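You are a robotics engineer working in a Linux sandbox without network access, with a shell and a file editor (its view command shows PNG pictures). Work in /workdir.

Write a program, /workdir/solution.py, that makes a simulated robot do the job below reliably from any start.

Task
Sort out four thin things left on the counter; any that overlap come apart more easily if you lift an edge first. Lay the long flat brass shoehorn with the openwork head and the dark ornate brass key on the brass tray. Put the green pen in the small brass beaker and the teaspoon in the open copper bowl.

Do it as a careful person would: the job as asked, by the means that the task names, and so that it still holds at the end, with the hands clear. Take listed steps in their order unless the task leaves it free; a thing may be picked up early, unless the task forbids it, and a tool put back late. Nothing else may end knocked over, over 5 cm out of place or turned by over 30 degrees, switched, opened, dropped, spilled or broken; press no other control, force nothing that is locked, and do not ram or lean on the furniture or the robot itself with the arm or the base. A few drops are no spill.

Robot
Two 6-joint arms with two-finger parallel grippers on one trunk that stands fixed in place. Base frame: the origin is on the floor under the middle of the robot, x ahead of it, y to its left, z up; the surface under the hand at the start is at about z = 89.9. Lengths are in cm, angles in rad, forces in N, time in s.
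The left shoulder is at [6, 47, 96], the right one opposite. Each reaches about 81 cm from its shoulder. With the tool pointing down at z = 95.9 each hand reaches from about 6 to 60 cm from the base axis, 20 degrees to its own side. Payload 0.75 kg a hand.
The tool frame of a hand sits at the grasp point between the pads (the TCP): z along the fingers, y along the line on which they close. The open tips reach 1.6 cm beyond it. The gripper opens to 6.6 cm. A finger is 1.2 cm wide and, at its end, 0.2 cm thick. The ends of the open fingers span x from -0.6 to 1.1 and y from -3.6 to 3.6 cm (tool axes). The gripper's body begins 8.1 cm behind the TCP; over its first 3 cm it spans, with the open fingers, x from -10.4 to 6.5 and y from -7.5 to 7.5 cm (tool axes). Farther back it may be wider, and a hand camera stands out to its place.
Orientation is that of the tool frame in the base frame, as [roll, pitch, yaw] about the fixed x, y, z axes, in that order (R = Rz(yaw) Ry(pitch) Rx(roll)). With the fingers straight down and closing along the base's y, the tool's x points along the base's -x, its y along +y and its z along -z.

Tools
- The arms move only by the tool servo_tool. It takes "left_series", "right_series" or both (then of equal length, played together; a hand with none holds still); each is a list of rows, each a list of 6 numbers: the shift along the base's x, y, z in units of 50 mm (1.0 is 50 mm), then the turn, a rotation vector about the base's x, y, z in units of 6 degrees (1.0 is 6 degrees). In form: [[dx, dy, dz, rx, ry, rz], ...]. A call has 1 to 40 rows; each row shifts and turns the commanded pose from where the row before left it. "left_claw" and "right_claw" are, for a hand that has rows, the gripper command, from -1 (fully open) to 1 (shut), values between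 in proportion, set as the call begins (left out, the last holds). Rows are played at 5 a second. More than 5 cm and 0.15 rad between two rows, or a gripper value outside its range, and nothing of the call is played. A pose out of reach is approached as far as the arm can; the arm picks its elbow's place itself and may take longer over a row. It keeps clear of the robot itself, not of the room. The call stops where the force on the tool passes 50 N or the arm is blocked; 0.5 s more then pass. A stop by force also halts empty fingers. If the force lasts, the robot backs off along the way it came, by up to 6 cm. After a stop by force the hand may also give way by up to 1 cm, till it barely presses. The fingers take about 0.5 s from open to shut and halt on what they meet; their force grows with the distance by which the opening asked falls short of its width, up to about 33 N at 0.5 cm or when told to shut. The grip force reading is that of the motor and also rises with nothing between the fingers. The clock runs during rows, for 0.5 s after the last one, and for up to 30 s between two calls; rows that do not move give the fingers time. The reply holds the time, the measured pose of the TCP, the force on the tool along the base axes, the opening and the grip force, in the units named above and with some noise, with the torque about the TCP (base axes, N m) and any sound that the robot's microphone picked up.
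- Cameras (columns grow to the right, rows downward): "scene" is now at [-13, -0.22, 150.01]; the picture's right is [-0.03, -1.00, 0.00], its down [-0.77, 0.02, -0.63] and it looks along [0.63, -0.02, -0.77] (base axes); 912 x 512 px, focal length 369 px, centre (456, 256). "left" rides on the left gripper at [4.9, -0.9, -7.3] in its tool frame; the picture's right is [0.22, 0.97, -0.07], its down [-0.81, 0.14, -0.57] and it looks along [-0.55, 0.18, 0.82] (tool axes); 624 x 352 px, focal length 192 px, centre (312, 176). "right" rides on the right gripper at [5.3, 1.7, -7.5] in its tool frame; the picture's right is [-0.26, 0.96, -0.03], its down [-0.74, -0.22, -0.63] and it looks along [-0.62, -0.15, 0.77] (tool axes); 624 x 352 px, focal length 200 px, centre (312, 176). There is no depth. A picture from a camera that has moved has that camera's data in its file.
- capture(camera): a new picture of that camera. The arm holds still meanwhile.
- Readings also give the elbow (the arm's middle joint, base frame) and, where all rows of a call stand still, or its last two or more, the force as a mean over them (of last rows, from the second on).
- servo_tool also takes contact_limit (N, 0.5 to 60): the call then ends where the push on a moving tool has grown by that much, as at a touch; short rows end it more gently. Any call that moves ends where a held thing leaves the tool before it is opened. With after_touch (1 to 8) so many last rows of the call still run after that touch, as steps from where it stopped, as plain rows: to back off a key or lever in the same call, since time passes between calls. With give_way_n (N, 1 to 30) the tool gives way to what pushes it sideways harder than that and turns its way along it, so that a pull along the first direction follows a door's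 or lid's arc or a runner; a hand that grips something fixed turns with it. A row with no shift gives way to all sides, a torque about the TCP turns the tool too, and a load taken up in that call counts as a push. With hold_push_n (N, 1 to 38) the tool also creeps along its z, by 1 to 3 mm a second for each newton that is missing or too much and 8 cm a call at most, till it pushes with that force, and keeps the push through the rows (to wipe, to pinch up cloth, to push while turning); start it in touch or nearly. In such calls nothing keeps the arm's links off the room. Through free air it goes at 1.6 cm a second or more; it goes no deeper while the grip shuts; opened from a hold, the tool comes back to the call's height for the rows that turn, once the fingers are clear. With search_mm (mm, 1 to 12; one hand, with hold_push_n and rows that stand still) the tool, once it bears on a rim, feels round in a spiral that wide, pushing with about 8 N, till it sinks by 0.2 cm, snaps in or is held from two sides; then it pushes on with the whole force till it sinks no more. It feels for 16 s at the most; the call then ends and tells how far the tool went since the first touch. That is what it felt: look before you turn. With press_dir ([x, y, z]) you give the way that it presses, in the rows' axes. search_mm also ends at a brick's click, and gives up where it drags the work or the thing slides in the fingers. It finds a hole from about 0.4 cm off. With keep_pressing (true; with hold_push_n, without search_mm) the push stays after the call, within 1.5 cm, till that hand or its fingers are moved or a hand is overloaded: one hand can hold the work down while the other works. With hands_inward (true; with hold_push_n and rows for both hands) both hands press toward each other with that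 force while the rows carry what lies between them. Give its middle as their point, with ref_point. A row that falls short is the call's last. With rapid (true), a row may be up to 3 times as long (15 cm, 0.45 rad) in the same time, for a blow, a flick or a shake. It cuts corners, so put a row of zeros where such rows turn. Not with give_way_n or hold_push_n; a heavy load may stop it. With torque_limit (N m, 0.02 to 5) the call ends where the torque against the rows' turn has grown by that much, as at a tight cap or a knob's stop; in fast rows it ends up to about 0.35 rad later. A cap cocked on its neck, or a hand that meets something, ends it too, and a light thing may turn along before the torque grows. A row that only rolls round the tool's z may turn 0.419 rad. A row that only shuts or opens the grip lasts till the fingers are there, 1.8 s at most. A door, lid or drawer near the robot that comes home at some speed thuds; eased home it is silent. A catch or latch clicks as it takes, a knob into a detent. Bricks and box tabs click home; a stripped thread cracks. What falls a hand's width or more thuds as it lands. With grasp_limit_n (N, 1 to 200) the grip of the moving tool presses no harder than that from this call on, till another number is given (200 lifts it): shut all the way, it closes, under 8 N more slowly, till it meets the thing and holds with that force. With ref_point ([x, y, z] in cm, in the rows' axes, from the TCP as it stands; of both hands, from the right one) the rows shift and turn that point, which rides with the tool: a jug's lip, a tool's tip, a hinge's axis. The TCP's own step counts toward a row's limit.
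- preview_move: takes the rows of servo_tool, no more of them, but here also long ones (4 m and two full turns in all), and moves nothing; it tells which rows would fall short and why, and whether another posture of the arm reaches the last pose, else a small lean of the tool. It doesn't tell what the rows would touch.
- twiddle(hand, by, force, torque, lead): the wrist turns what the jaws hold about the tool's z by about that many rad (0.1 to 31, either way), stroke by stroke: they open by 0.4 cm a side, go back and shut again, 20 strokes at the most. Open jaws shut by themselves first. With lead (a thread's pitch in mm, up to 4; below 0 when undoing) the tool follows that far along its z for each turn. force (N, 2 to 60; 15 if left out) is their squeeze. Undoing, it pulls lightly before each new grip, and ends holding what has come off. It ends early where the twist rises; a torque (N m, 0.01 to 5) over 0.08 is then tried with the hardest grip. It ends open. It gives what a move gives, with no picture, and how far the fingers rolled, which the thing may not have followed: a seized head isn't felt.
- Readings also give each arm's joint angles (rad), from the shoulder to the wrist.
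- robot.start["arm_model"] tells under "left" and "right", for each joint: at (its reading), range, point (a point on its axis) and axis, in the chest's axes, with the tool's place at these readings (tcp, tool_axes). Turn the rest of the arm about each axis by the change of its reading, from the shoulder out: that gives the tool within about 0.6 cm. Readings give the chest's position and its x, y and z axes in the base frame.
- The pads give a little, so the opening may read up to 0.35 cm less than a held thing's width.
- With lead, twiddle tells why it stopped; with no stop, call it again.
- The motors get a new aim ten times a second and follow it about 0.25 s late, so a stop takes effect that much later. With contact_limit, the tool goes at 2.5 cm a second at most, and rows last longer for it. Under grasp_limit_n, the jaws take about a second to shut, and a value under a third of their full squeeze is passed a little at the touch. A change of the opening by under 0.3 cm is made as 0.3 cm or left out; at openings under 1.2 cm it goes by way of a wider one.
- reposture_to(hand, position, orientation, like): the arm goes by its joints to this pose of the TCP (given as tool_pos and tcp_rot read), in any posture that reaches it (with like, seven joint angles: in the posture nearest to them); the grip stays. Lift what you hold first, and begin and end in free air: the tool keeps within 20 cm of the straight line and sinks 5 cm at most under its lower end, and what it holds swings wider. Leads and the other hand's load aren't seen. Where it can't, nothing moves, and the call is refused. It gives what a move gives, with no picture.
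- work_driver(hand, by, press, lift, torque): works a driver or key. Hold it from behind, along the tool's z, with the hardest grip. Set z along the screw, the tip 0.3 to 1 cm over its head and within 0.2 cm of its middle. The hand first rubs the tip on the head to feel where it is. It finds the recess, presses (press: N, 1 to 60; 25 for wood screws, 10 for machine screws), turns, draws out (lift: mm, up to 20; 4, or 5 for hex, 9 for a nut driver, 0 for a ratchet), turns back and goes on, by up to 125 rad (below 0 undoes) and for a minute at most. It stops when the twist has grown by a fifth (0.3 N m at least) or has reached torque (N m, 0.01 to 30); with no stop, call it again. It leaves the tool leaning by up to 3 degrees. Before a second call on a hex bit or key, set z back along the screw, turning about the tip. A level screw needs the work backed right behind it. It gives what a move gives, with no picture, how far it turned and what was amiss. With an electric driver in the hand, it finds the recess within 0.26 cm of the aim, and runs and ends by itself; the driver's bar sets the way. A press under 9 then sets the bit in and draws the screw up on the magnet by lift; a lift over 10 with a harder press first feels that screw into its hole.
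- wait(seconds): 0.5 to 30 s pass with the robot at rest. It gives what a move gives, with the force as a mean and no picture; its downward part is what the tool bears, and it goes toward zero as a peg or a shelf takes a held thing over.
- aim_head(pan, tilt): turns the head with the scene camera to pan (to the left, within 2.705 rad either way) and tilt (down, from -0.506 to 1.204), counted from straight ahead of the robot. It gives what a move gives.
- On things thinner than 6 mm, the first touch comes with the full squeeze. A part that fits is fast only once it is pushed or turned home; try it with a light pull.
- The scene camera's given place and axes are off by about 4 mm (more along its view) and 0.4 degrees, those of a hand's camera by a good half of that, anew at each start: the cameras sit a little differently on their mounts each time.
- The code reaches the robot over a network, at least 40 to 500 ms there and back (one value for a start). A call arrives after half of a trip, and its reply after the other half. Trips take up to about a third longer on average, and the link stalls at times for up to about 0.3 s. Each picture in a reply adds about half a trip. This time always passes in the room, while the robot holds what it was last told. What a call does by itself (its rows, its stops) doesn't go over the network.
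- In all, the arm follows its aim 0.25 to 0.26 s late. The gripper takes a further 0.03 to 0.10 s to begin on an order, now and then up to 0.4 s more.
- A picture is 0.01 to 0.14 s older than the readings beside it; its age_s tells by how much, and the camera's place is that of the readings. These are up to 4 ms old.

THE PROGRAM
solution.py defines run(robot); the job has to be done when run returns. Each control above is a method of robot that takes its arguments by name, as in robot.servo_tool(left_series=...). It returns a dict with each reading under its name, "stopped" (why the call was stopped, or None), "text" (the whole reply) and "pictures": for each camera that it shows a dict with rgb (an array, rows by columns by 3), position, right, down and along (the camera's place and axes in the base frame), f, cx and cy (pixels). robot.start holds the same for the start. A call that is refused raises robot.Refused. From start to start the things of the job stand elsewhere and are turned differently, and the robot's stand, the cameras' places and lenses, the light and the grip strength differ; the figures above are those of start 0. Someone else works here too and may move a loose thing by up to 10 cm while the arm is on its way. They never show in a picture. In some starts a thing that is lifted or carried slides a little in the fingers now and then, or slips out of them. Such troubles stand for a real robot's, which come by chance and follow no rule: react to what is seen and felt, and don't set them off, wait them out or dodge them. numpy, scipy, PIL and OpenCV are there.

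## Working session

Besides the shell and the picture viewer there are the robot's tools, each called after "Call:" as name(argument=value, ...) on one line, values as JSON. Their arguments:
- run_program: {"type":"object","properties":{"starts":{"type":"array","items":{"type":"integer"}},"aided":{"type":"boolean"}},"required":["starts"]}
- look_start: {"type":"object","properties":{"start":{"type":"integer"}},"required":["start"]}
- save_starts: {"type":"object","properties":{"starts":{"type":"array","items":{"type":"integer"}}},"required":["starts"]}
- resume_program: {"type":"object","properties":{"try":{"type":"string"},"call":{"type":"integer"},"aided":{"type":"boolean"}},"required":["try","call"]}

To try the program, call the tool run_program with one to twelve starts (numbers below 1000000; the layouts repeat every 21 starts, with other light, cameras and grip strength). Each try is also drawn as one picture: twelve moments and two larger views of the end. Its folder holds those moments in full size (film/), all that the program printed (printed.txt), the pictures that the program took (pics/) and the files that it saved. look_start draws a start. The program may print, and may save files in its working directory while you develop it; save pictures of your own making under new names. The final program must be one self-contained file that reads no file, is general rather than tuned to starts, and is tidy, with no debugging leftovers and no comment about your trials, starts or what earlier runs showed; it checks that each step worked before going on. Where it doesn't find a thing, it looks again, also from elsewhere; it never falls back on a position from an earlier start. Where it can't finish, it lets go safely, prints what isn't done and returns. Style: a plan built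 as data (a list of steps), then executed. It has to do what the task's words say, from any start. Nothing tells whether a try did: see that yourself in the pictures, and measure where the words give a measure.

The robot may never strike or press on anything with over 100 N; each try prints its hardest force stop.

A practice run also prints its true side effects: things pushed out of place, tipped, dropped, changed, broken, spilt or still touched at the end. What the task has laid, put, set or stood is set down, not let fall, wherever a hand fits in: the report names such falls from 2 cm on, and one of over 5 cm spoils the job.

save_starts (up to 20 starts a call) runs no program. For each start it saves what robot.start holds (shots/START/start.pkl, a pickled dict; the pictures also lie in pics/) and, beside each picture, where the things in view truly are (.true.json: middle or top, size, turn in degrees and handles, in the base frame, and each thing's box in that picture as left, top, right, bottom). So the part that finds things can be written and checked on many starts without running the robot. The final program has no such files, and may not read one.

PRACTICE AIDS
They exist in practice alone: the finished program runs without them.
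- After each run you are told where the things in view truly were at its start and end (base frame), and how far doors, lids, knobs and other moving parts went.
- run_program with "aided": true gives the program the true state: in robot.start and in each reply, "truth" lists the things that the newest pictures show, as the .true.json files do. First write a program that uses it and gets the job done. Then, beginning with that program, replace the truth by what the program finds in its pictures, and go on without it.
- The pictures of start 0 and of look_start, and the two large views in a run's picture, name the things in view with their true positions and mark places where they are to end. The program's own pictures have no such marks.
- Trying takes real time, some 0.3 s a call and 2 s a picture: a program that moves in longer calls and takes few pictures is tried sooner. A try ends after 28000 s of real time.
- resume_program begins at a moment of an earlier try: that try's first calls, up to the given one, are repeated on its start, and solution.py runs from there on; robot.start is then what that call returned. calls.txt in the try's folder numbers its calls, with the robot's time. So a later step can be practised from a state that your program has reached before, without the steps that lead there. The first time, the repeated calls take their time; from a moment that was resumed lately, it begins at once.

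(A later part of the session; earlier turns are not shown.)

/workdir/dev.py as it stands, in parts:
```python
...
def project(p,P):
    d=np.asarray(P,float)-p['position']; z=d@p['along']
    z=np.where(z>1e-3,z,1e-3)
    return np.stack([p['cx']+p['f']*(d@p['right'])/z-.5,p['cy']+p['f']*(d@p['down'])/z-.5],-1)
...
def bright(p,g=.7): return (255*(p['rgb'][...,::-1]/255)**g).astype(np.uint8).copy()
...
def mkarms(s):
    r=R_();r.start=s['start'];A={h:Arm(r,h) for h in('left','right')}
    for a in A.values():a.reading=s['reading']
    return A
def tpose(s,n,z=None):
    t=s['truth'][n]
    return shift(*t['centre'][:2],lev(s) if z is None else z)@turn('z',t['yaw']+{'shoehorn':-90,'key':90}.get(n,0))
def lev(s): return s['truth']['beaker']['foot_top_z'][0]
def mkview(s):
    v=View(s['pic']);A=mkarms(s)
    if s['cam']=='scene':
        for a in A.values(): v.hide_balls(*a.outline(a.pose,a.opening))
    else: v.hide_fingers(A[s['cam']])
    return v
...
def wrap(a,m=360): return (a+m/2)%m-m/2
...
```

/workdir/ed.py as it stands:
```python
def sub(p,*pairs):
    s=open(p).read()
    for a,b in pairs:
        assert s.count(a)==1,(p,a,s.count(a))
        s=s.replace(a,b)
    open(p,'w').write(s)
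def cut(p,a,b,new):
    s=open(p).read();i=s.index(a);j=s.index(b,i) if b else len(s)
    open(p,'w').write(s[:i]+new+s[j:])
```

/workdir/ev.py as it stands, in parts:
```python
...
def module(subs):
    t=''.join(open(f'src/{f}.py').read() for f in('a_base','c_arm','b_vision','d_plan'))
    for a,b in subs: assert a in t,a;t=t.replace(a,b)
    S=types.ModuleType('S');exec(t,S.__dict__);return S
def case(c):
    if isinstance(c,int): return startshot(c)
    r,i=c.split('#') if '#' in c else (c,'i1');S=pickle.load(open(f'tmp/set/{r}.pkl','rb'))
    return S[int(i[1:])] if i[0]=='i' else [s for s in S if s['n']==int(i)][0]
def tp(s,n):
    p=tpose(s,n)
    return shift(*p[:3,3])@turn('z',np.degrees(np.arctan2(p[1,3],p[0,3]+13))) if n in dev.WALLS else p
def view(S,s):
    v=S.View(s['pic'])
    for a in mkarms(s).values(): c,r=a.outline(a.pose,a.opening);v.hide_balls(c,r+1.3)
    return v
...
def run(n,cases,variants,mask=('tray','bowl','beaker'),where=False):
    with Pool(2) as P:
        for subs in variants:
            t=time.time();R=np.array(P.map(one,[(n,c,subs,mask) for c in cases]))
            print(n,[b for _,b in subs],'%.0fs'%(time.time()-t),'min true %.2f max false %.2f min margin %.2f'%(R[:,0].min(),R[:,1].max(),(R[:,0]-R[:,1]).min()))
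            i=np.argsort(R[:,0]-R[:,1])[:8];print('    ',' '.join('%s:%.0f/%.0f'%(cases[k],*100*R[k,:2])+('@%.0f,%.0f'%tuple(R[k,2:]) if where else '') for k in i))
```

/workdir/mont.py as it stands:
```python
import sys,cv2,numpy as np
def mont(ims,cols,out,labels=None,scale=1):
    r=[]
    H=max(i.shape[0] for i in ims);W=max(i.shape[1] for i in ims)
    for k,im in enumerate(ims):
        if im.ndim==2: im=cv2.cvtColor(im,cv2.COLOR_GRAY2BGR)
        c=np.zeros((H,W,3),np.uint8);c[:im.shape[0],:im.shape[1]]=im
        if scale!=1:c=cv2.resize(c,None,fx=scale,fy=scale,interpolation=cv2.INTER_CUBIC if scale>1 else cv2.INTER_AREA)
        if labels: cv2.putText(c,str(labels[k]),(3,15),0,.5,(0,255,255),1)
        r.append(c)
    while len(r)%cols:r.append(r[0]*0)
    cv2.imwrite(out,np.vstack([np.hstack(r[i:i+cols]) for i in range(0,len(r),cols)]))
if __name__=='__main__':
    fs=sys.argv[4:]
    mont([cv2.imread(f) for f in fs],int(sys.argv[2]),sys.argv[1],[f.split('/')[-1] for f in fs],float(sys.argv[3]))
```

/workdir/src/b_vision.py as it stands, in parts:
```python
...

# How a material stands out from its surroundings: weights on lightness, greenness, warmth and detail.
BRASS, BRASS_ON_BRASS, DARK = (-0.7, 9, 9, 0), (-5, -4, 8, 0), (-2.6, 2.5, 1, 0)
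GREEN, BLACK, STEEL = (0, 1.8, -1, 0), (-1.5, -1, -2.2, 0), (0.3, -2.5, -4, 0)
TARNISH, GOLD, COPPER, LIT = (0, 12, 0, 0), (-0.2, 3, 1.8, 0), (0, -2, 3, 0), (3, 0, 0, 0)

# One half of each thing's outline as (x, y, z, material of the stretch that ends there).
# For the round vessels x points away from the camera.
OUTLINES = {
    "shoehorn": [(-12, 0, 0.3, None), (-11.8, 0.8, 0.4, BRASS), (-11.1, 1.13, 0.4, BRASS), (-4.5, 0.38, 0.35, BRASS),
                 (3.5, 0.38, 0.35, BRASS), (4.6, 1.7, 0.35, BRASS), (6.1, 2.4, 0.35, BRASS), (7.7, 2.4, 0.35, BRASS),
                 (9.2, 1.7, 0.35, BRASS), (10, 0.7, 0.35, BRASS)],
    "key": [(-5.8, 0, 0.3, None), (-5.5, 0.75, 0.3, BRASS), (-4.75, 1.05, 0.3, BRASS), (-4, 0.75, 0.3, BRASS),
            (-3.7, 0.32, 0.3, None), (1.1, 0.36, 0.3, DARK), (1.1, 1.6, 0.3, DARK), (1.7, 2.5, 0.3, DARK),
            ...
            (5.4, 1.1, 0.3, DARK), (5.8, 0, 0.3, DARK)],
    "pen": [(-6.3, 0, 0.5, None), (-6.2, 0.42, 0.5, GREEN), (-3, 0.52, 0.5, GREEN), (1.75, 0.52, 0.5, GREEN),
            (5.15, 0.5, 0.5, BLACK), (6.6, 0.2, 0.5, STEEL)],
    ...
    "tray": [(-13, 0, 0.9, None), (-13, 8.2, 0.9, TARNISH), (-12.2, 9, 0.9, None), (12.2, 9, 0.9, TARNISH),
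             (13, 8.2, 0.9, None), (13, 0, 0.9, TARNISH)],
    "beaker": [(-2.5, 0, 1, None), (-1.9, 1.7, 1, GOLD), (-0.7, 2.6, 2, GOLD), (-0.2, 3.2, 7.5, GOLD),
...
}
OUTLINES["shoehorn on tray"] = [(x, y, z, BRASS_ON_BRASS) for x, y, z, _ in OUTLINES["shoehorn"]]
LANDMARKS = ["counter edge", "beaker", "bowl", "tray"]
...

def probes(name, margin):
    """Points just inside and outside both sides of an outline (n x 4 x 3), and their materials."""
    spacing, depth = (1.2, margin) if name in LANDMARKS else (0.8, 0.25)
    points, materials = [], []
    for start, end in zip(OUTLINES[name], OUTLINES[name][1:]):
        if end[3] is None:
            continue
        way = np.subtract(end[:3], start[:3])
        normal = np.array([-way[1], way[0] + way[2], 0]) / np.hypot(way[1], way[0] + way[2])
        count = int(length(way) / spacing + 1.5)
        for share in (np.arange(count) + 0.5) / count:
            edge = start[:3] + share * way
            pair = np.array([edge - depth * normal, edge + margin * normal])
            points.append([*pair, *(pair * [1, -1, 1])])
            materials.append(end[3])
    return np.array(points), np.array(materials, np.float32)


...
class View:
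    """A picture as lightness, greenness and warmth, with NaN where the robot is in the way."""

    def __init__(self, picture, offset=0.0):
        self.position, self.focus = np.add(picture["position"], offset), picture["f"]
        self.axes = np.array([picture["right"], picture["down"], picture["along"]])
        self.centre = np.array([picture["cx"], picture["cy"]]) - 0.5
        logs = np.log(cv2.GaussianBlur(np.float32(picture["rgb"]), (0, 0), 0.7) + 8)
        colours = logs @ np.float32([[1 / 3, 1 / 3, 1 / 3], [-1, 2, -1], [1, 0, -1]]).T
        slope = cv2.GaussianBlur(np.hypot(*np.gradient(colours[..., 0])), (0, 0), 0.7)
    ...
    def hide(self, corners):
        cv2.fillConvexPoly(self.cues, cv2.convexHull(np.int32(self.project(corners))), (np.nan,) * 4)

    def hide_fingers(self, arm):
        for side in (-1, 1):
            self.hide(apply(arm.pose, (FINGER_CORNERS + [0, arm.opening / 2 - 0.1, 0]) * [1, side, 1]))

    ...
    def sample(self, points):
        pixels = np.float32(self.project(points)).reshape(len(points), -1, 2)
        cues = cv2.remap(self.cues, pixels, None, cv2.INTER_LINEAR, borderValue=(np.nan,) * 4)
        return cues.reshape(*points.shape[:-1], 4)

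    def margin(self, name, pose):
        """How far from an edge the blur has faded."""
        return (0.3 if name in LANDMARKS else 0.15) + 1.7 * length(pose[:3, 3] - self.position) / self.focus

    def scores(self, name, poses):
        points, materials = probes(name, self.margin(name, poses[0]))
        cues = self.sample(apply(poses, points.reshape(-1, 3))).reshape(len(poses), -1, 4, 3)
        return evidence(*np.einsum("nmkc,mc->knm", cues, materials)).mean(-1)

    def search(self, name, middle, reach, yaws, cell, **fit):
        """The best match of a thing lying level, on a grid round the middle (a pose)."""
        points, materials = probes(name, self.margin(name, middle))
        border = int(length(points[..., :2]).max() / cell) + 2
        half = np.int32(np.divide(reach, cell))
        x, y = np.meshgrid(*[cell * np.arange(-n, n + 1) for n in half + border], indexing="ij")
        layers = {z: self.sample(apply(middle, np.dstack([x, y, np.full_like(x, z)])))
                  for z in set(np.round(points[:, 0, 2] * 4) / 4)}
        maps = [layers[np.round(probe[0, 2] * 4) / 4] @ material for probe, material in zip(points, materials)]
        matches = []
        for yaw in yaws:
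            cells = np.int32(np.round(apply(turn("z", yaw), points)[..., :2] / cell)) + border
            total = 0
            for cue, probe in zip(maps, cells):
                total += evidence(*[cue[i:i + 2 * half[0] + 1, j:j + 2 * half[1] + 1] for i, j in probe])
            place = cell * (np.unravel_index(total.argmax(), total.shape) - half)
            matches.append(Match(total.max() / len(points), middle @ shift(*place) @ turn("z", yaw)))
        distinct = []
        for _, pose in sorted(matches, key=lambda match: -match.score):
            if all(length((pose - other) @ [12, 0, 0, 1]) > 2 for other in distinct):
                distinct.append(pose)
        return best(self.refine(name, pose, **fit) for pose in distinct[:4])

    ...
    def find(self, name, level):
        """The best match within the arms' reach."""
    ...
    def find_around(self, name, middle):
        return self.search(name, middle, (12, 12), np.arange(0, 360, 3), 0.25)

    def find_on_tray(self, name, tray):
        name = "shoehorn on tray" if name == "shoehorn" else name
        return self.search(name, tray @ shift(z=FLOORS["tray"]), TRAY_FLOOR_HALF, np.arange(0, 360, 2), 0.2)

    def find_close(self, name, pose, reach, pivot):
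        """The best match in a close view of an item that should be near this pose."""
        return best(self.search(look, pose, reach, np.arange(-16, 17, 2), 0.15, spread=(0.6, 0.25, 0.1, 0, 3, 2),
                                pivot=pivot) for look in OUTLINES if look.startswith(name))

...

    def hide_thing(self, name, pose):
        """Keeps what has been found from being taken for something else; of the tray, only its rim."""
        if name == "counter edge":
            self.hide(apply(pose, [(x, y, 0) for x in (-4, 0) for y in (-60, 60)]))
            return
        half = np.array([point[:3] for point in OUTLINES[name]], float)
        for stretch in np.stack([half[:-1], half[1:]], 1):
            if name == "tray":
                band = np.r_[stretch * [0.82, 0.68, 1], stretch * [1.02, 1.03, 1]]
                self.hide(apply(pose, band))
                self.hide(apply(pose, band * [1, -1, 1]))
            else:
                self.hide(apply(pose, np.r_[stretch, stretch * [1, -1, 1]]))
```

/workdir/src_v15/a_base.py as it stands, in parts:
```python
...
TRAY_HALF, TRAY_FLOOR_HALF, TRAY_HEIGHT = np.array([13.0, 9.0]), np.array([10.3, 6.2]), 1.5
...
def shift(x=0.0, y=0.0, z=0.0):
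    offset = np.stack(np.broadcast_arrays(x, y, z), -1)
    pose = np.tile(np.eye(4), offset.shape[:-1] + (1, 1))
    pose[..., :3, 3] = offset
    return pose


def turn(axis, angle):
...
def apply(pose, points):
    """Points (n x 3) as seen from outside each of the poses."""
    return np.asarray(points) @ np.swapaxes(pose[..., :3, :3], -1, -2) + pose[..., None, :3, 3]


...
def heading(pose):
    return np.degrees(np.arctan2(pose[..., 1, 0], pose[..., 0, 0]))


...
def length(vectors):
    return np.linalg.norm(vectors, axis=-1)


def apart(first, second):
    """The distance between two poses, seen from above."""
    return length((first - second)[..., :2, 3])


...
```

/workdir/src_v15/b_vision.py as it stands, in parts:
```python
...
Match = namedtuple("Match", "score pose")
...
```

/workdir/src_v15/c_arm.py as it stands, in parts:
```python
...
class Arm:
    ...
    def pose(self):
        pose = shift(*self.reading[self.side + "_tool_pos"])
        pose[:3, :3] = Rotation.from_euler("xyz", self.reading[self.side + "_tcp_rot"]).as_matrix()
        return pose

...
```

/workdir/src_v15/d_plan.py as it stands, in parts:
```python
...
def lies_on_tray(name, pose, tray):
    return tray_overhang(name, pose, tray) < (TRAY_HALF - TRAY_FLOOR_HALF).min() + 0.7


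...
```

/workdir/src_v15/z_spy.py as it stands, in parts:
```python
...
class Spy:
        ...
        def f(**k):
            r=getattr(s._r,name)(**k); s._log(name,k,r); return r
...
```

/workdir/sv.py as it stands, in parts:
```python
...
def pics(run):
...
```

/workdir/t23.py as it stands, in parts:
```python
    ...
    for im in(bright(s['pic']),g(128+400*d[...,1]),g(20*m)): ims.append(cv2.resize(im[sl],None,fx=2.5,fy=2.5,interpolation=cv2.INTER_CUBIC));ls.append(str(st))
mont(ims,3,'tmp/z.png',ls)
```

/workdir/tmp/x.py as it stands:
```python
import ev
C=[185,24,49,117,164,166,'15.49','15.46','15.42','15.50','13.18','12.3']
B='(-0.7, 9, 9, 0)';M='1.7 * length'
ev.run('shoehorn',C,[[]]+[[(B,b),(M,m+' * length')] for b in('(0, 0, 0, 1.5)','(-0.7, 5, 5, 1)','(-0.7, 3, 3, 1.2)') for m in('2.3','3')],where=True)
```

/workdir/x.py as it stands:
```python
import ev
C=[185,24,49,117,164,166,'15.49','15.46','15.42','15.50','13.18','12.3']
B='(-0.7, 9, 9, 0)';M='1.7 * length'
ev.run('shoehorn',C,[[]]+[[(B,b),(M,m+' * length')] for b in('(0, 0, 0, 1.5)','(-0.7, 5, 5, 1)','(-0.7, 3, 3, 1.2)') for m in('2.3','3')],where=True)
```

```bash
cd /workdir && sed -i 's/reshape(len(poses), -1, 4, 3)/reshape(len(poses), -1, 4, 4)/' src/b_vision.py && python3 x.py 2>&1 | tail -14
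```

```text
shoehorn [] 8s min true 0.21 max false 0.31 min margin -0.02
     185:21/23@69,5 24:30/31@52,-9 15.49:25/23@54,-4 15.42:39/28@59,-43 117:41/27@51,-11 49:41/23@53,0 164:43/24@51,-11 15.46:49/30@52,-13
shoehorn ['(0, 0, 0, 1.5)', '2.3 * length'] 8s min true 0.35 max false 0.41 min margin 0.03
     166:35/33@23,24 185:51/41@68,43 15.42:47/37@28,30 117:53/35@69,48 49:49/31@29,15 13.18:57/36@68,47 15.49:57/34@29,15 24:54/29@22,38
shoehorn ['(0, 0, 0, 1.5)', '3 * length'] 8s min true 0.42 max false 0.45 min margin 0.10
     166:42/32@23,47 185:56/45@68,43 117:58/42@69,48 15.42:54/38@54,-18 15.50:60/41@20,48 13.18:62/42@67,45 49:53/33@29,15 15.49:61/35@29,15
shoehorn ['(-0.7, 5, 5, 1)', '2.3 * length'] 8s min true 0.30 max false 0.46 min margin -0.06
     185:30/36@67,42 24:38/29@23,38 15.42:43/34@21,25 15.49:36/26@28,-41 117:46/36@68,44 166:43/32@24,25 13.18:58/46@67,39 15.50:49/36@69,45
shoehorn ['(-0.7, 5, 5, 1)', '3 * length'] 8s min true 0.30 max false 0.51 min margin -0.01
     185:36/37@68,42 24:30/28@22,37 15.42:39/34@28,30 13.18:60/51@67,39 15.50:49/38@69,45 117:53/39@68,44 166:46/32@24,25 15.49:41/26@28,-41
shoehorn ['(-0.7, 3, 3, 1.2)', '2.3 * length'] 8s min true 0.32 max false 0.46 min margin -0.09
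     185:32/41@68,43 15.42:38/36@21,25 15.50:46/42@70,45 117:47/41@68,45 24:35/29@65,-40 15.49:36/29@28,-41 13.18:54/46@67,39 166:41/32@23,24
shoehorn ['(-0.7, 3, 3, 1.2)', '3 * length'] 8s min true 0.33 max false 0.53 min margin -0.02
     185:42/45@68,42 24:33/30@65,-40 15.42:39/35@28,30 15.50:55/46@70,45 13.18:61/53@67,39 117:55/45@68,45 166:46/31@23,24 15.49:48/29@28,-41
```

```bash
cd /workdir && sed -i 's/for x in (-4, 0) for y in (-60, 60)/for x in (-12, 0.3) for y in (-60, 60)/' src/b_vision.py && cat > x.py <<'EOF'
import ev
C=[185,24,49,117,164,166,'15.49','15.46','15.42','15.50','13.18','12.3',155,142]
B='(-0.7, 9, 9, 0)';M='1.7 * length';A=('shift(45, 0, level), (25, 48)','shift(45, -3, level), (25, 34)')
ev.run('shoehorn',C,[[A,(B,b),(M,m+' * length')] for b in('(0, 0, 0, 1.5)','(-1.5, 0, 0, 1.2)','(-1, 5, 0, 1.1)','(-1, 5, 2, 1.1)') for m in('3','4.5')],where=True)
EOF
python3 x.py 2>&1 | sed "s/'shift.*34)', //"
```

```text
shoehorn ['(0, 0, 0, 1.5)', '3 * length'] 8s min true 0.42 max false 0.38 min margin 0.13
     166:42/30@47,26 15.42:54/38@54,-18 49:53/32@53,-2 155:49/25@54,-15 142:60/34@53,2 117:58/31@48,-4 164:61/34@49,-13 185:56/27@51,-14
shoehorn ['(0, 0, 0, 1.5)', '4.5 * length'] 9s min true 0.46 max false 0.39 min margin 0.16
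     166:46/30@44,-1 49:57/34@53,-2 15.42:61/37@55,-18 117:60/36@47,-4 164:63/39@50,-14 155:56/31@33,-9 142:62/33@53,2 185:58/29@51,-13
shoehorn ['(-1.5, 0, 0, 1.2)', '3 * length'] 9s min true 0.37 max false 0.31 min margin 0.12
     15.42:39/28@49,-26 166:37/23@48,15 49:41/24@53,-2 117:44/27@66,-1 24:40/23@50,-14 12.3:44/27@51,-18 185:43/23@27,13 142:52/31@50,-15
shoehorn ['(-1.5, 0, 0, 1.2)', '4.5 * length'] 9s min true 0.43 max false 0.38 min margin 0.14
     15.42:52/38@49,-26 166:43/27@47,8 117:51/32@47,-4 49:49/26@53,-2 24:52/28@50,-14 155:51/27@33,-4 185:50/25@27,13 15.49:55/29@30,15
shoehorn ['(-1, 5, 0, 1.1)', '3 * length'] 9s min true 0.43 max false 0.34 min margin 0.13
     166:45/32@44,-1 185:48/33@27,13 24:46/32@46,-16 15.42:43/28@38,5 49:49/31@29,15 15.49:54/32@29,15 155:59/34@34,-1 164:59/31@26,14
shoehorn ['(-1, 5, 0, 1.1)', '4.5 * length'] 9s min true 0.48 max false 0.38 min margin 0.16
     166:48/32@44,-1 185:53/35@27,13 49:53/32@29,15 15.49:59/35@29,15 15.42:56/30@49,-26 155:63/37@32,-11 13.18:65/38@43,9 24:58/29@45,-16
shoehorn ['(-1, 5, 2, 1.1)', '3 * length'] 9s min true 0.37 max false 0.34 min margin 0.12
     24:37/25@46,-16 185:42/30@27,13 15.42:40/21@49,-26 49:48/29@51,-11 166:46/27@49,-31 15.49:48/29@29,15 12.3:53/30@51,-19 15.50:56/26@33,-10
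shoehorn ['(-1, 5, 2, 1.1)', '4.5 * length'] 9s min true 0.49 max false 0.34 min margin 0.17
     185:49/32@27,13 166:50/26@58,-29 49:54/30@29,15 15.42:51/25@49,-26 15.49:57/29@29,15 24:53/25@45,-16 155:65/34@33,-11 12.3:63/31@51,-20
```

```bash
cd /workdir && cat > x.py <<'EOF'
import ev,glob
R=[f[8:-4] for f in sorted(glob.glob('tmp/set/1[0235]*.pkl'))]
M='1.7 * length'
def V(B,l): return [[(B,b or B),(M,m+' * length')] for b,m in l]
H=['15.49','15.46','15.42','15.50','13.18','12.3','13.22','12.13','10.8','10.9','13.16','13.19']
ev.run('tray',H+[133,107],V('(0, 12, 0, 0)',[(0,'1.7'),(0,'3'),('(0, 0, 0, 1.5)','3'),('(0, 8, 0, 0.8)','1.7'),('(0, 8, 0, 0.8)','3'),('(0, 8, 0, 0.8)','4')]))
ev.run('key',H+[174,144,129,133,156,185,'15.46#113'],V('(-2.6, 2.5, 1, 0)',[(0,'1.7'),(0,'4'),('(-2, 2.5, 1, 0.3)','4')]))
ev.run('teaspoon',H+[155,171,1017,61],V('(0.3, -2.5, -4, 0)',[(0,'1.7'),(0,'4'),('(0.3, -2, -3, 0.3)','4')]))
ev.run('pen',H+[16,107,142,144],V('(0, 1.8, -1, 0)',[(0,'1.7'),(0,'4')]))
EOF
sed -i 's/R\[:,1\])\[:8\]/R[:,1])[:6]/' ev.py; python3 x.py 2>&1 | sed "s/ \* length//"
```

```text
tray ['(0, 12, 0, 0)', '1.7'] 3s min true 0.31 max false 0.21 min margin 0.18
     15.49:31/13 133:42/19 13.18:39/14 15.50:48/21 12.3:48/17 15.42:46/15
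tray ['(0, 12, 0, 0)', '3'] 3s min true 0.32 max false 0.31 min margin 0.10
     15.49:32/22 107:34/21 133:44/30 12.3:46/24 13.22:55/31 15.42:45/20
tray ['(0, 0, 0, 1.5)', '3'] 3s min true -0.00 max false 0.34 min margin -0.30
     13.19:-0/29 15.49:6/32 15.42:8/33 107:17/33 13.18:20/29 10.8:29/34
tray ['(0, 8, 0, 0.8)', '1.7'] 3s min true 0.22 max false 0.26 min margin 0.01
     15.49:22/22 133:24/19 13.22:42/26 15.42:36/15 12.3:38/16 15.46:49/25
tray ['(0, 8, 0, 0.8)', '3'] 3s min true 0.13 max false 0.30 min margin -0.10
     15.49:16/27 107:13/18 15.42:32/23 133:43/30 12.3:40/20 13.22:51/30
tray ['(0, 8, 0, 0.8)', '4'] 3s min true 0.21 max false 0.34 min margin -0.07
     15.49:21/27 107:26/24 15.42:38/26 13.22:49/34 133:45/29 15.46:49/32
key ['(-2.6, 2.5, 1, 0)', '1.7'] 10s min true 0.17 max false 0.26 min margin -0.04
     15.46#113:17/20 15.42:38/25 174:34/19 133:42/24 144:41/24 156:42/21
key ['(-2.6, 2.5, 1, 0)', '4'] 10s min true 0.16 max false 0.32 min margin -0.10
     15.46#113:16/26 15.42:28/25 174:26/19 133:40/32 15.46:37/27 144:42/27
key ['(-2, 2.5, 1, 0.3)', '4'] 10s min true 0.21 max false 0.34 min margin -0.06
     15.46#113:21/27 15.42:34/27 174:28/19 144:42/31 133:46/33 15.46:40/26
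teaspoon ['(0.3, -2.5, -4, 0)', '1.7'] 8s min true 0.27 max false 0.53 min margin 0.02
     1017:33/30 15.50:53/49 171:38/33 155:27/22 10.8:35/29 13.19:45/36
teaspoon ['(0.3, -2.5, -4, 0)', '4'] 8s min true 0.35 max false 0.61 min margin 0.07
     171:44/36 15.50:58/47 13.19:51/39 13.22:73/61 155:35/23 1017:43/29
teaspoon ['(0.3, -2, -3, 0.3)', '4'] 8s min true 0.37 max false 0.61 min margin 0.06
     171:45/38 155:37/28 13.22:71/61 15.50:57/47 13.19:52/40 1017:45/32
pen ['(0, 1.8, -1, 0)', '1.7'] 7s min true 0.45 max false 0.20 min margin 0.36
     142:45/9 107:48/11 16:47/10 144:50/10 13.16:51/9 15.46:63/20
pen ['(0, 1.8, -1, 0)', '4'] 7s min true 0.46 max false 0.25 min margin 0.35
     16:49/13 142:46/11 107:55/15 15.46:66/25 13.16:54/10 13.18:65/20
```

```bash
cd /workdir && cat > x.py <<'EOF'
import ev,glob
from dev import *
R=[f[8:-4] for f in sorted(glob.glob('tmp/set/1[0235]*.pkl'))]
ev.run('teaspoon',R+[155,171,1017,61],[[]],where=True)
x,y=np.meshgrid(np.arange(12,-13,-.1),np.arange(16,-16,-.1),indexing='ij');A={}
for r in R+[185]:
    s=ev.case(r);v=mkview(s);p=v.find('tray',lev(s)).pose if r!=185 else tpose(s,'tray')
    if p[1,0]<0: p=p@turn('z',180)
    c=v.sample(apply(p,np.dstack([y,-x,0*x+.9])));A[r]=c-np.nanmedian(np.r_[c[:12].reshape(-1,4),c[-8:].reshape(-1,4),c[:,:12].reshape(-1,4)],0)
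ims=[];ls=[]
for nm,c in(('median',np.nanmedian(list(A.values()),0)),('49',A['15.49']),('185',A[185])):
    for k,g in enumerate((200,400,300,90)):
        im=cv2.cvtColor(np.uint8(np.clip(np.nan_to_num(128+g*c[...,k]),0,255)),cv2.COLOR_GRAY2BGR)
        for j in range(0,250,10): im[j,155:160+5*(j in(30,210))]=(0,0,255)
        for j in range(0,320,10): im[115:120+5*(j in(30,290)),j]=(0,0,255)
        ims.append(im);ls.append(nm+' '+'LGWR'[k])
mont(ims,4,'tmp/z.png',ls)
EOF
python3 x.py 2>&1
```

```text
teaspoon [] 20s min true 0.27 max false 0.53 min margin -0.02
     13.29:41/43@33,-6 1017:33/30@37,26 15.45:54/52@34,3 15.50:53/49@34,-5 171:38/33@34,3 155:27/22@33,-6
```

View /workdir/tmp/z.png

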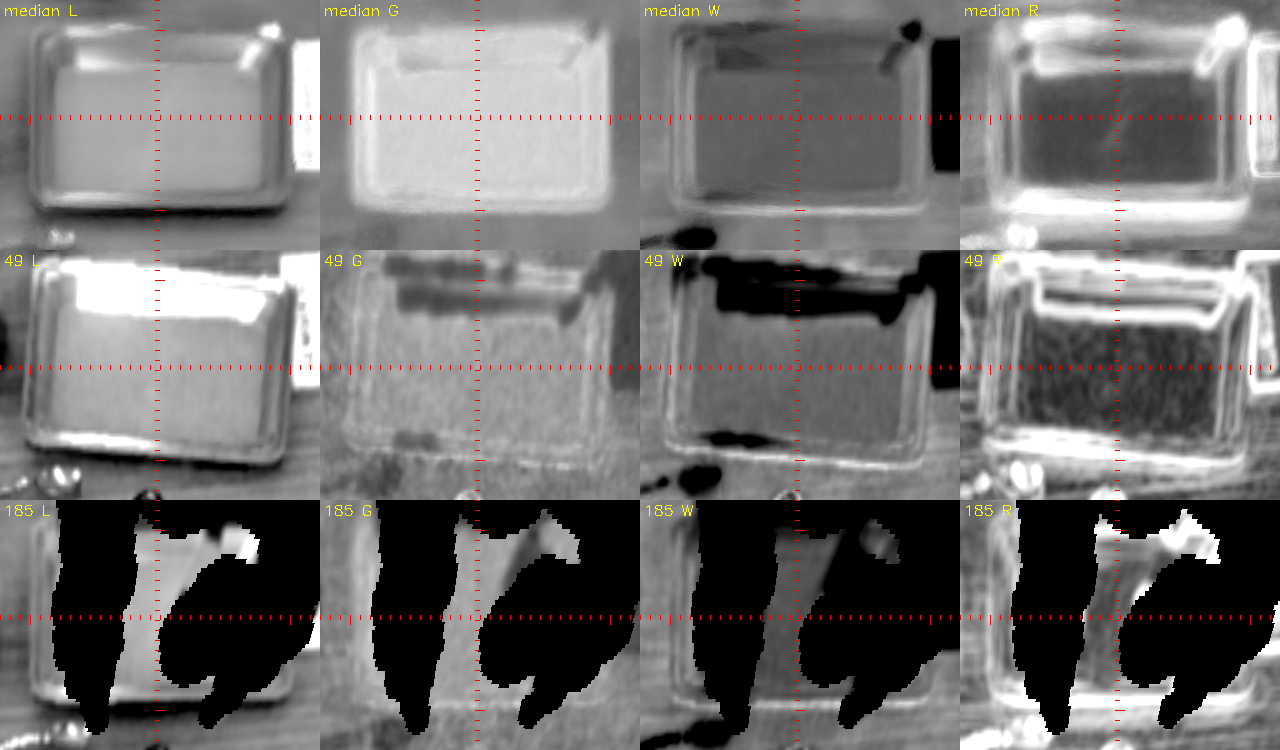

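```bash
cd /workdir && cat > tmp/e.py <<'EOF'
from ed import *
sub('src/b_vision.py',('''             (13, 8.2, 0.9, None), (13, 0, 0.9, TARNISH)],''','''             (13, 8.2, 0.9, None), (13, 0, 0.9, TARNISH),
             (-10, 0, 0.1, None), (-10, 5.5, 0.1, SMOOTH), (10, 5.5, 0.1, SMOOTH), (10, 0, 0.1, SMOOTH)],'''),
('''TARNISH, GOLD, COPPER, LIT = (0, 12, 0, 0), (-0.2, 3, 1.8, 0), (0, -2, 3, 0), (3, 0, 0, 0)
''','''TARNISH, SMOOTH = (0, 12, 0, 0), (0, 0, 0, -2)
GOLD, COPPER, LIT = (-0.2, 3, 1.8, 0), (0, -2, 3, 0), (3, 0, 0, 0)
'''))
EOF
cp tmp/e.py e.py; python3 e.py; cat > x.py <<'EOF'
import ev,glob
from dev import *
from multiprocessing import Pool
R=[f[8:-4] for f in sorted(glob.glob('tmp/set/1[0235]*.pkl'))]
C=R+[r+'#i-1' for r in R[::2]]
def one(a):
    c,subs=a;S=ev.module(subs);s=ev.case(c);v=ev.view(S,s);m=v.find('tray',lev(s));t=tpose(s,'tray')
    off=np.mean([(v.search(n,ev.tp(s,n),(1.6,1.6),[0],.2).pose-tpose(s,n))[:2,3] for n in('bowl','beaker','key')],0)
    v.hide(apply(t,[(x,y,.5) for x in(-13,13) for y in(-9,9)]))
    return m.score,v.find('tray',lev(s)).score,*((m.pose-t)[:2,3]-off),wrap(heading(m.pose)-heading(t),180)
T='(0, 12, 0, 0)';F='(0, 0, 0, -2)'
with Pool(2) as P:
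    for subs in([(F,'None')],[],[(T,'(0, 12, -4, 0)')],[(T,'(1, 12, -3, 0)')],[(T,'(1, 12, -3, 0)'),('10, 5.5','9.7, 5.2'),('10, 0, 0.1','9.7, 0, 0.1')]):
        r=np.array(P.map(one,[(c,subs) for c in C]));print([b for _,b in subs],np.sort(r[:,0])[:4],'false',r[:,1].max().round(2),'mean',r[:,2:].mean(0),'sd',r[:,2:].std(0),'max',np.abs(r[:,2:]).max(0))
EOF
python3 x.py 2>&1 | tail
```

```text
['None'] [0.3  0.31 0.41 0.41] false 0.38 mean [-0.01 -0.08 -0.06] sd [0.4  0.28 1.28] max [1.02 0.67 4.25]
[] [0.17 0.32 0.33 0.33] false 0.21 mean [-0.01 -0.02  0.22] sd [0.31 0.26 1.08] max [0.84 0.81 2.68]
['(0, 12, -4, 0)'] [0.22 0.27 0.28 0.28] false 0.2 mean [ 0.23 -0.02  0.16] sd [0.32 0.33 0.98] max [0.85 1.06 3.46]
['(1, 12, -3, 0)'] [0.24 0.25 0.26 0.3 ] false 0.2 mean [0.26 0.06 0.06] sd [0.32 0.45 0.95] max [0.86 2.1  3.35]
['(1, 12, -3, 0)', '9.7, 5.2', '9.7, 0, 0.1'] [0.2  0.21 0.23 0.26] false 0.21 mean [0.28 0.02 0.64] sd [0.28 0.43 1.57] max [0.82 2.19 6.11]
```

```bash
cd /workdir && cat > x.py <<'EOF'
import ev,glob
from dev import *
R=[f[8:-4] for f in sorted(glob.glob('tmp/set/1[0235]*.pkl'))]
C=R+[r+'#i-1' for r in R];d=np.arange(-6,2.6,.5);A=[]
for c in C:
    s=ev.case(c);v=mkview(s);t=tpose(s,'tray')
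    off=np.mean([(v.search(n,ev.tp(s,n),(1.6,1.6),[0],.2).pose-tpose(s,n))[:2,3] for n in('bowl','beaker','key')],0)
    p=shift(*off)@t
    if p[1,0]<0: p=p@turn('z',180)
    a=np.linspace(-1,1,17)[:,None]+0*d;z=0*a+.9;D=d+0*a
    A.append([v.sample(apply(p,np.dstack(q))) for q in([9*a,9+D,z],[9*a,-9-D,z],[13+D,4.5*a,z],[-13-D,4.5*a,z])])
A=np.array(A);A-=np.nanmedian(A[:,:3,:,-1],(1,2))[:,None,None,None]
print('      ',' '.join('%4.1f'%x for x in d))
for k in(0,1,3):
    for i,n in enumerate(('near','far','left','right')): print('LGWR'[k],'%-5s'%n,' '.join('%4.0f'%x for x in 100*np.nanmedian(A[:,i,:,:,k],(0,1))))
EOF
python3 x.py 2>&1 | tail -14
```

```text
       -6.0 -5.5 -5.0 -4.5 -4.0 -3.5 -3.0 -2.5 -2.0 -1.5 -1.0 -0.5  0.0  0.5  1.0  1.5  2.0  2.5
L near    20   20   19   18   18   18   17   14    8    8   17   -3  -55  -55  -31  -18   -7    2
L far     21   21   20   21   25   27   24   21   20   18   16   15   14    7    1   -2   -2   -1
L left    21   21   20   18   17   15   11   -1  -10   -6   -8   -9   -8  -17  -13   -8   -5   -4
L right   21   20   19   18   17   15    8    0   -1   -3  -12   -9    5   54   74   73   68   83
G near    20   20   21   21   20   21   20   21   23   20   17   16   16    6    1    1    1    0
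G far     21   21   21   21   19   19   20   21   20   21   21   20   16   11    6    3    2    1
G left    21   20   21   21   20   20   21   24   28   23   21   19    9    2   -1   -1   -1   -1
G right   20   20   20   20   20   20   21   21   20   20   20   17    6   -1   -3   -4   -4   -4
R near   -52  -50  -49  -47  -45  -45  -24   26   60   67   91  156  143  112   92   59   43   17
R far    -54  -52  -43   -8   36   54   45   22   12   21   42   62   63   58   36    5  -11  -10
R left   -51  -53  -48  -46  -44  -38    8   43    4   -0   19   31   37    5   -2   -3   -8   -9
R right  -63  -57  -53  -50  -42  -30    6   -7  -34  -17   26   57  121  123   86   84   76   53
```

```bash
cd /workdir && cat > e.py <<'EOF'
from ed import *
p='src/b_vision.py'
cut(p,'# How a material stands out','# One half of each','''# How a material stands out from its surroundings: weights on lightness, greenness, warmth and detail,
# and where these are compared: cm inside an outline, and pixels outside it.
Material = namedtuple("Material", "weights inside outside", defaults=[0.25, 1.7])
BRASS, DARK_BRASS = Material((-0.7, 9, 9, 0)), Material((-2.6, 2.5, 1, 0))
EMBOSSED, BRASS_ON_BRASS = Material((-1, 5, 2, 1.1), outside=4.5), Material((-5, -4, 8, 0))
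GREEN, BLACK, STEEL = Material((0, 1.8, -1, 0)), Material((-1.5, -1, -2.2, 0)), Material((0.3, -2.5, -4, 0), outside=3)
TARNISH, SMOOTH_FLOOR = Material((0, 12, 0, 0), 0.7, 2.3), Material((0, 0, 0, -2), 4.8, 0)
GOLD, COPPER, LIT = [Material(weights, 0.7, 2.3) for weights in [(-0.2, 3, 1.8, 0), (0, -2, 3, 0), (3, 0, 0, 0)]]

''')
cut(p,'    "shoehorn": [(-12','    "pen": [','''    "shoehorn": [(-12, 0, 0.3, None), (-11.8, 0.8, 0.4, EMBOSSED), (-11.1, 1.13, 0.4, EMBOSSED),
                 (-4.5, 0.38, 0.35, EMBOSSED), (3.5, 0.38, 0.35, EMBOSSED), (4.6, 1.7, 0.35, EMBOSSED),
                 (6.1, 2.4, 0.35, EMBOSSED), (7.7, 2.4, 0.35, EMBOSSED), (9.2, 1.7, 0.35, EMBOSSED),
                 (10, 0.7, 0.35, EMBOSSED)],
    "key": [(-5.8, 0, 0.3, None), (-5.5, 0.75, 0.3, BRASS), (-4.75, 1.05, 0.3, BRASS), (-4, 0.75, 0.3, BRASS),
            (-3.7, 0.32, 0.3, None), (1.1, 0.36, 0.3, DARK_BRASS), (1.1, 1.6, 0.3, DARK_BRASS),
            (1.7, 2.5, 0.3, DARK_BRASS), (2.6, 2.5, 0.3, DARK_BRASS), (3.2, 1.7, 0.3, DARK_BRASS),
            (3.6, 1.2, 0.3, None), (4.5, 1.55, 0.3, DARK_BRASS), (5.4, 1.1, 0.3, DARK_BRASS), (5.8, 0, 0.3, DARK_BRASS)],
''')
sub(p,('(-10, 0, 0.1, None), (-10, 5.5, 0.1, SMOOTH), (10, 5.5, 0.1, SMOOTH), (10, 0, 0.1, SMOOTH)],',
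'''(-12.7, 0, 0.9, None), (-12.7, 4, 0.9, SMOOTH_FLOOR), (-9, 8.7, 0.9, None), (9, 8.7, 0.9, SMOOTH_FLOOR),
             (12.7, 4, 0.9, None), (12.7, 0, 0.9, SMOOTH_FLOOR)],'''),
('''def probes(name, margin):
    """Points just inside and outside both sides of an outline (n x 4 x 3), and their materials."""
    spacing, depth = (1.2, margin) if name in LANDMARKS else (0.8, 0.25)
    points, materials = [], []
    for start, end in zip(OUTLINES[name], OUTLINES[name][1:]):
        if end[3] is None:
            continue
        way = np.subtract(end[:3], start[:3])
''','''def probes(name, pixel):
    """Points inside and outside both sides of an outline (n x 4 x 3), and the weights of their cues."""
    spacing = 1.2 if name in LANDMARKS else 0.8
    points, weights = [], []
    for (*start, _), (*end, material) in zip(OUTLINES[name], OUTLINES[name][1:]):
        if material is None:
            continue
        way = np.subtract(end, start)
'''),('start[:3] + share','start + share'),
('[edge - depth * normal, edge + margin * normal]','[edge - material.inside * normal, edge + (0.15 + material.outside * pixel) * normal]'),
('materials.append(end[3])\n    return np.array(points), np.array(materials, np.float32)','weights.append(material.weights)\n    return np.array(points), np.float32(weights)'),
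('''    def margin(self, name, pose):
        """How far from an edge the blur has faded."""
        return (0.3 if name in LANDMARKS else 0.15) + 1.7 * length(pose[:3, 3] - self.position) / self.focus
''','''    def pixel_size(self, pose):
        return length(pose[:3, 3] - self.position) / self.focus
'''),('points, materials = probes(name, self.margin(name, poses[0]))','points, weights = probes(name, self.pixel_size(poses[0]))'),
('cues, materials))','cues, weights))'),
('points, materials = probes(name, self.margin(name, middle))','points, weights = probes(name, self.pixel_size(middle))'),
('@ material for probe, material in zip(points, materials)]','@ weight for probe, weight in zip(points, weights)]'),
('lightness, greenness and warmth, with NaN','lightness, greenness, warmth and detail, with NaN'))
EOF
python3 e.py; cat > t24.py <<'EOF'
import ev,glob
from dev import *
from multiprocessing import Pool
R=[f[8:-4] for f in sorted(glob.glob('tmp/set/1[0235]*.pkl'))]
C=R+[r+'#i-1' for r in R]
def one(a):
    c,subs=a;S=ev.module(subs);s=ev.case(c);v=ev.view(S,s);m=v.find('tray',lev(s));t=tpose(s,'tray')
    off=np.mean([(v.search(n,ev.tp(s,n),(1.6,1.6),[0],.2).pose-tpose(s,n))[:2,3] for n in('bowl','beaker','key')],0)
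    v.hide(apply(t,[(x,y,.5) for x in(-13,13) for y in(-9,9)]))
    return m.score,v.find('tray',lev(s)).score,*((m.pose-t)[:2,3]-off),wrap(heading(m.pose)-heading(t),180)
T='(0, 12, 0, 0)';F='Material((0, 0, 0, -2), 4.8, 0)'
with Pool(2) as P:
    for subs in([(F,'None')],[],[(T,'(0, 12, -2, 0)')],[(T,'(0, 2, 0, 0)')]):
        r=np.array(P.map(one,[(c,subs) for c in C]));print([b for _,b in subs],[(C[i],round(float(r[i,0]),2)) for i in np.argsort(r[:,0])[:3]],'false',r[:,1].max().round(2),'mean',r[:,2:].mean(0),'sd',r[:,2:].std(0),'max',np.abs(r[:,2:]).max(0))
EOF
python3 t24.py 2>&1 | tail
```

```text
['None'] [('15.49#i-1', 0.3), ('15.49', 0.31), ('13.22#i-1', 0.41)] false 0.38 mean [-0.1  -0.05 -0.08] sd [0.39 0.27 1.33] max [1.12 0.64 4.48]
[] [('12.3#i-1', 0.3), ('15.42#i-1', 0.32), ('13.18#i-1', 0.34)] false 0.29 mean [-0.09 -0.12 -0.17] sd [0.28 0.25 1.14] max [0.76 0.59 3.82]
['(0, 12, -2, 0)'] [('15.42#i-1', 0.34), ('12.3#i-1', 0.35), ('13.18#i-1', 0.36)] false 0.37 mean [ 0.05 -0.05 -0.1 ] sd [0.27 0.22 1.15] max [0.7  0.51 3.97]
['(0, 2, 0, 0)'] [('13.22#i-1', 0.05), ('15.42#i-1', 0.09), ('12.3#i-1', 0.09)] false 0.14 mean [ 0.11  1.51 -1.53] sd [ 1.83  9.95 10.86] max [14.34 70.81 87.46]
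```

```bash
cd /workdir && sed -i 's/Material((0, 12, 0, 0), 0.7/Material((0, 12, -1.5, 0), 0.7/' src/b_vision.py && cat > mkclose.py <<'EOF'
from sv import *
import os
os.makedirs('tmp/close',exist_ok=True)
for a in sys.argv[1:]:
    for d in sorted(glob.glob('runs/%03d_*'%int(a))):
        run=a+'.'+d.split('start')[1];out=[]
        for n,s in pics(run).items():
            if s['cam']=='scene' or not s['m'] or s['m'][0][0]!='=find_close': continue
            s['start']={k:(v if k!='pictures' else {c:{a:b for a,b in p.items() if a!='rgb'} for c,p in v.items()}) for k,v in s['start'].items()}
            s['reading']={k:v for k,v in s['reading'].items() if k!='pictures'};out.append(s)
        pickle.dump(out,open('tmp/close/%s.pkl'%run,'wb'))
EOF
python3 mkclose.py 12 13 15; cat > t25.py <<'EOF'
import ev,glob,sys
from dev import *
from multiprocessing import Pool
def one(a):
    f,subs=a;S=ev.module(subs);out=[]
    for s in pickle.load(open(f,'rb')):
        r=s['m'][0][1];ro=s['state']['route']
        if r['name']!='shoehorn' or r['score']<.2: continue
        A=mkarms(s)[s['cam']];v=S.View(s['pic']);v.hide_fingers(A);e=s['state']['poses']['shoehorn']
        e=shift(z=min(A.height-(e@ro['grasp'])[2,3],0))@e
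        m=v.find_close('shoehorn',e,(3,2.5),ro['gx']);d=apply(np.linalg.inv(r['pose'])@m.pose,[[ro['gx'],0,0]])[0]-[ro['gx'],0,0]
        out.append([A.height-e[2,3],r['score'],m.score,*d[:2],float(s['run'].split('.')[1])])
    return out
E='Material((-1, 5, 2, 1.1), outside=4.5)'
with Pool(2) as P:
    for b in sys.argv[1:]:
        r=np.array(sum(P.map(one,[(f,[(E,b)] if b else []) for f in sorted(glob.glob('tmp/close/*'))]),[]));print(b)
        for k in(r[:,0]>8,r[:,0]<=8): q=r[k];print('  ',len(q),'old',np.percentile(q[:,1],[0,10,50]),'new',np.percentile(q[:,2],[0,10,50]),'d mean',q[:,3:5].mean(0),'sd',q[:,3:5].std(0),'max',np.abs(q[:,3:5]).max(0),q[q[:,2].argmin(),5])
EOF
python3 t25.py '' 'Material((-1, 6, 4, 1), outside=4.5)' 'Material((-1, 6, 4, 1), 0.15, 4.5)' 2>&1 | tail -12
```

```text
   27 old [0.39 0.44 0.6 ] new [0.42 0.49 0.65] d mean [ 0.05 -0.  ] sd [0.11 0.09] max [0.33 0.24] 50.0
   84 old [0.28 0.33 0.42] new [0.26 0.32 0.42] d mean [ 0.06 -0.01] sd [0.3  0.12] max [1.98 0.42] 13.0
Material((-1, 6, 4, 1), outside=4.5)
   27 old [0.39 0.44 0.6 ] new [0.43 0.5  0.65] d mean [ 0.03 -0.01] sd [0.11 0.08] max [0.27 0.26] 50.0
   84 old [0.28 0.33 0.42] new [0.28 0.34 0.43] d mean [0.09 0.  ] sd [0.15 0.1 ] max [0.51 0.42] 50.0
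Material((-1, 6, 4, 1), 0.15, 4.5)
   27 old [0.39 0.44 0.6 ] new [0.43 0.5  0.64] d mean [ 0.02 -0.14] sd [0.16 0.11] max [0.4  0.29] 50.0
   84 old [0.28 0.33 0.42] new [0.26 0.33 0.41] d mean [ 0.15 -0.06] sd [0.18 0.14] max [0.58 0.52] 13.0
```

```bash
cd /workdir && sed -i 's/Material((-1, 5, 2, 1.1), outside/Material((-1, 5, 3, 1.1), outside/' src/b_vision.py && cat > x.py <<'EOF'
import ev,glob
from dev import *
from multiprocessing import Pool
for s in pickle.load(open('tmp/close/15.46.pkl','rb')):
    if 113<s['n']<130:
        v=mkview(s);m=v.find_around('key',tpose(s,'key'));print(s['n'],m.score,m.pose[:3,3],heading(m.pose),end=' masked ')
        v.hide_thing('tray',s['state']['poses']['tray']);m=v.find_around('key',tpose(s,'key'));print(m.score,m.pose[:3,3],heading(m.pose))
R=[f[8:-4] for f in sorted(glob.glob('tmp/set/1[0235]*.pkl'))]
def one(a):
    c,subs=a;S=ev.module(subs);s=ev.case(c);v=ev.view(S,s);t=v.search('tray',tpose(s,'tray'),(2,2),[-2,0,2],.4).pose;v.hide_thing('tray',t)
    k=v.search('key',tpose(s,'key'),(2,2),[-2,0,2],.2).pose;v.hide_thing('key',k)
    m=v.find_on_tray('shoehorn',t);return m.score,lies_on_tray('shoehorn',tpose(s,'shoehorn'),t),apart(m.pose,tpose(s,'shoehorn'))
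B='Material((-5, -4, 8, 0))'
with Pool(2) as P:
    for b in(B,'Material((-1, 5, 3, 1.1), outside=4.5)','Material((-3, -2, 4, 0.8), outside=3)'):
        r=np.array(P.map(one,[(c,[(B,b)]) for c in R+[x+'#i-1' for x in R]]));on=r[:,1]>0
        print(b,'true',np.percentile(r[on,0],[0,10,50]),r[on,2].max(),'false',np.percentile(r[~on,0],[50,90,100]))
EOF
python3 x.py 2>&1 | tail
```

```text
116 0.25183803 [ 48.55 -18.47  90.2 ] 33.40567409937537 masked 0.1758152 [ 48.39 -18.61  90.2 ] 33.591103960464125
124 0.22117575 [ 48.53 -18.47  90.2 ] 33.52642026505987 masked 0.14148195 [ 50.62 -13.78  90.2 ] -101.91170157048346
Material((-5, -4, 8, 0)) true [0.17 0.31 0.35] 4.046251193029124 false [0.16 0.23 0.31]
Material((-1, 5, 3, 1.1), outside=4.5) true [0.22 0.25 0.32] 13.459725427518647 false [0.22 0.26 0.27]
Material((-3, -2, 4, 0.8), outside=3) true [0.2  0.26 0.32] 9.84242836475625 false [0.2  0.22 0.24]
```

```bash
cd /workdir && cat > e.py <<'EOF'
from ed import *
p='src/b_vision.py'
cut(p,'    def hide_thing(',None,'''    def hide_thing(self, name, pose):
        """Keeps what has been found from being taken for something else; of the tray, only its rim."""
        if name == "counter edge":
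            patches = [[(x, y, 0) for x in (-12, 0.3) for y in (-60, 60)]]
        elif name == "tray":
            corners = np.array([(1, 1, 1), (-1, 1, 1), (-1, -1, 1), (1, -1, 1), (1, 1, 1)]) * [*TRAY_HALF, 0.9]
            patches = [np.r_[side * [0.82, 0.68, 1], side * [1.02, 1.03, 1]] for side in stretches(corners)]
        else:
            half = np.array([point[:3] for point in OUTLINES[name]], float)
            patches = [np.r_[stretch, stretch * [1, -1, 1]] for stretch in stretches(half)]
        for patch in patches:
            self.hide(apply(pose, patch))
''')
sub(p,('def probes(name, pixel):','''def stretches(points):
    return np.stack([points[:-1], points[1:]], 1)


def probes(name, pixel):'''),
('''        return self.search(name, middle, (12, 12), np.arange(0, 360, 3), 0.25)''','''        """The best match near a place, of an item that may lean on something."""
        return self.search(name, middle, (12, 12), np.arange(0, 360, 3), 0.25, spread=(0.3, 0.3, 0.2, 4, 4, 3))'''))
EOF
python3 e.py; python3 x.py 2>&1 | tail
```

```text
116 0.28415236 [ 48.53 -18.49  90.19] 33.92318933248316 masked 0.21431316 [ 48.38 -18.59  90.22] 34.47776527222716
124 0.25151253 [ 48.55 -18.47  90.17] 33.38531668477648 masked 0.17753936 [ 50.64 -13.78  90.09] -101.78088948765938
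Material((-5, -4, 8, 0)) true [0.21 0.43 0.47] 2.208856058500457 false [0.18 0.24 0.43]
Material((-1, 5, 3, 1.1), outside=4.5) true [0.22 0.36 0.45] 2.156985261115973 false [0.23 0.28 0.35]
Material((-3, -2, 4, 0.8), outside=3) true [0.21 0.39 0.44] 2.2410622660008577 false [0.21 0.23 0.28]
```

```bash
cd /workdir && cat >> dev.py <<'EOF'
def showfit(s,v,n,m,size=(470,300)):
    p,w=probes(n,v.pixel_size(m.pose));P=apply(m.pose,p.reshape(-1,3));c=v.sample(P[None]).reshape(-1,4,4);e=np.einsum('mkc,mc->mk',c,w);uv=v.project(P).reshape(-1,4,2)
    lo,hi=uv.min((0,1)),uv.max((0,1));k=min(np.divide(size,(hi-lo)*1.4+6));o=(lo+hi)/2-np.divide(size,2*k)
    im=cv2.warpAffine(bright(s['pic']),np.float32([[k,0,-k*o[0]],[0,k,-k*o[1]]]),size,flags=cv2.INTER_CUBIC)
    for q,x in zip(uv,e):
        for j in(0,2):
            d=x[j]-x[j+1];cv2.line(im,*np.int32((q[j:j+2]-o)*k),(255,0,0) if np.isnan(d) else (0,255,0) if d>.5 else (0,255,255) if d>.15 else (0,0,255),1)
    return im
EOF
cat > x.py <<'EOF'
import ev,glob
from dev import *
ims=[];ls=[]
for s in pickle.load(open('tmp/close/15.46.pkl','rb')):
    if 113<s['n']<130:
        v=mkview(s);m=v.find_around('key',tpose(s,'key'));ims.append(showfit(s,v,'key',m));ls.append('%.2f'%m.score)
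R=[f[8:-4] for f in sorted(glob.glob('tmp/set/1[0235]*.pkl'))]
for c in R+[x+'#i-1' for x in R]:
    s=ev.case(c);v=mkview(s);t=v.search('tray',tpose(s,'tray'),(2,2),[-2,0,2],.4).pose;v.hide_thing('tray',t)
    k=v.search('key',tpose(s,'key'),(2,2),[-2,0,2],.2).pose;v.hide_thing('key',k)
    m=v.find_on_tray('shoehorn',t);on=lies_on_tray('shoehorn',tpose(s,'shoehorn'),t)
    if (m.score<.36)==on: ims.append(showfit(s,v,'shoehorn on tray',m));ls.append('%s %.2f'%(c,m.score))
s=ev.case('15.46#i-1');v=mkview(s);b=v.find('beaker',lev(s));ims.append(showfit(s,v,'beaker',Match(0,b.pose@np.diag([1.5,1.5,1.5,1]))));ls.append('')
mont(ims,3,'tmp/z.png',ls)
EOF
python3 x.py 2>&1 | tail
```

```text
(no output)
```

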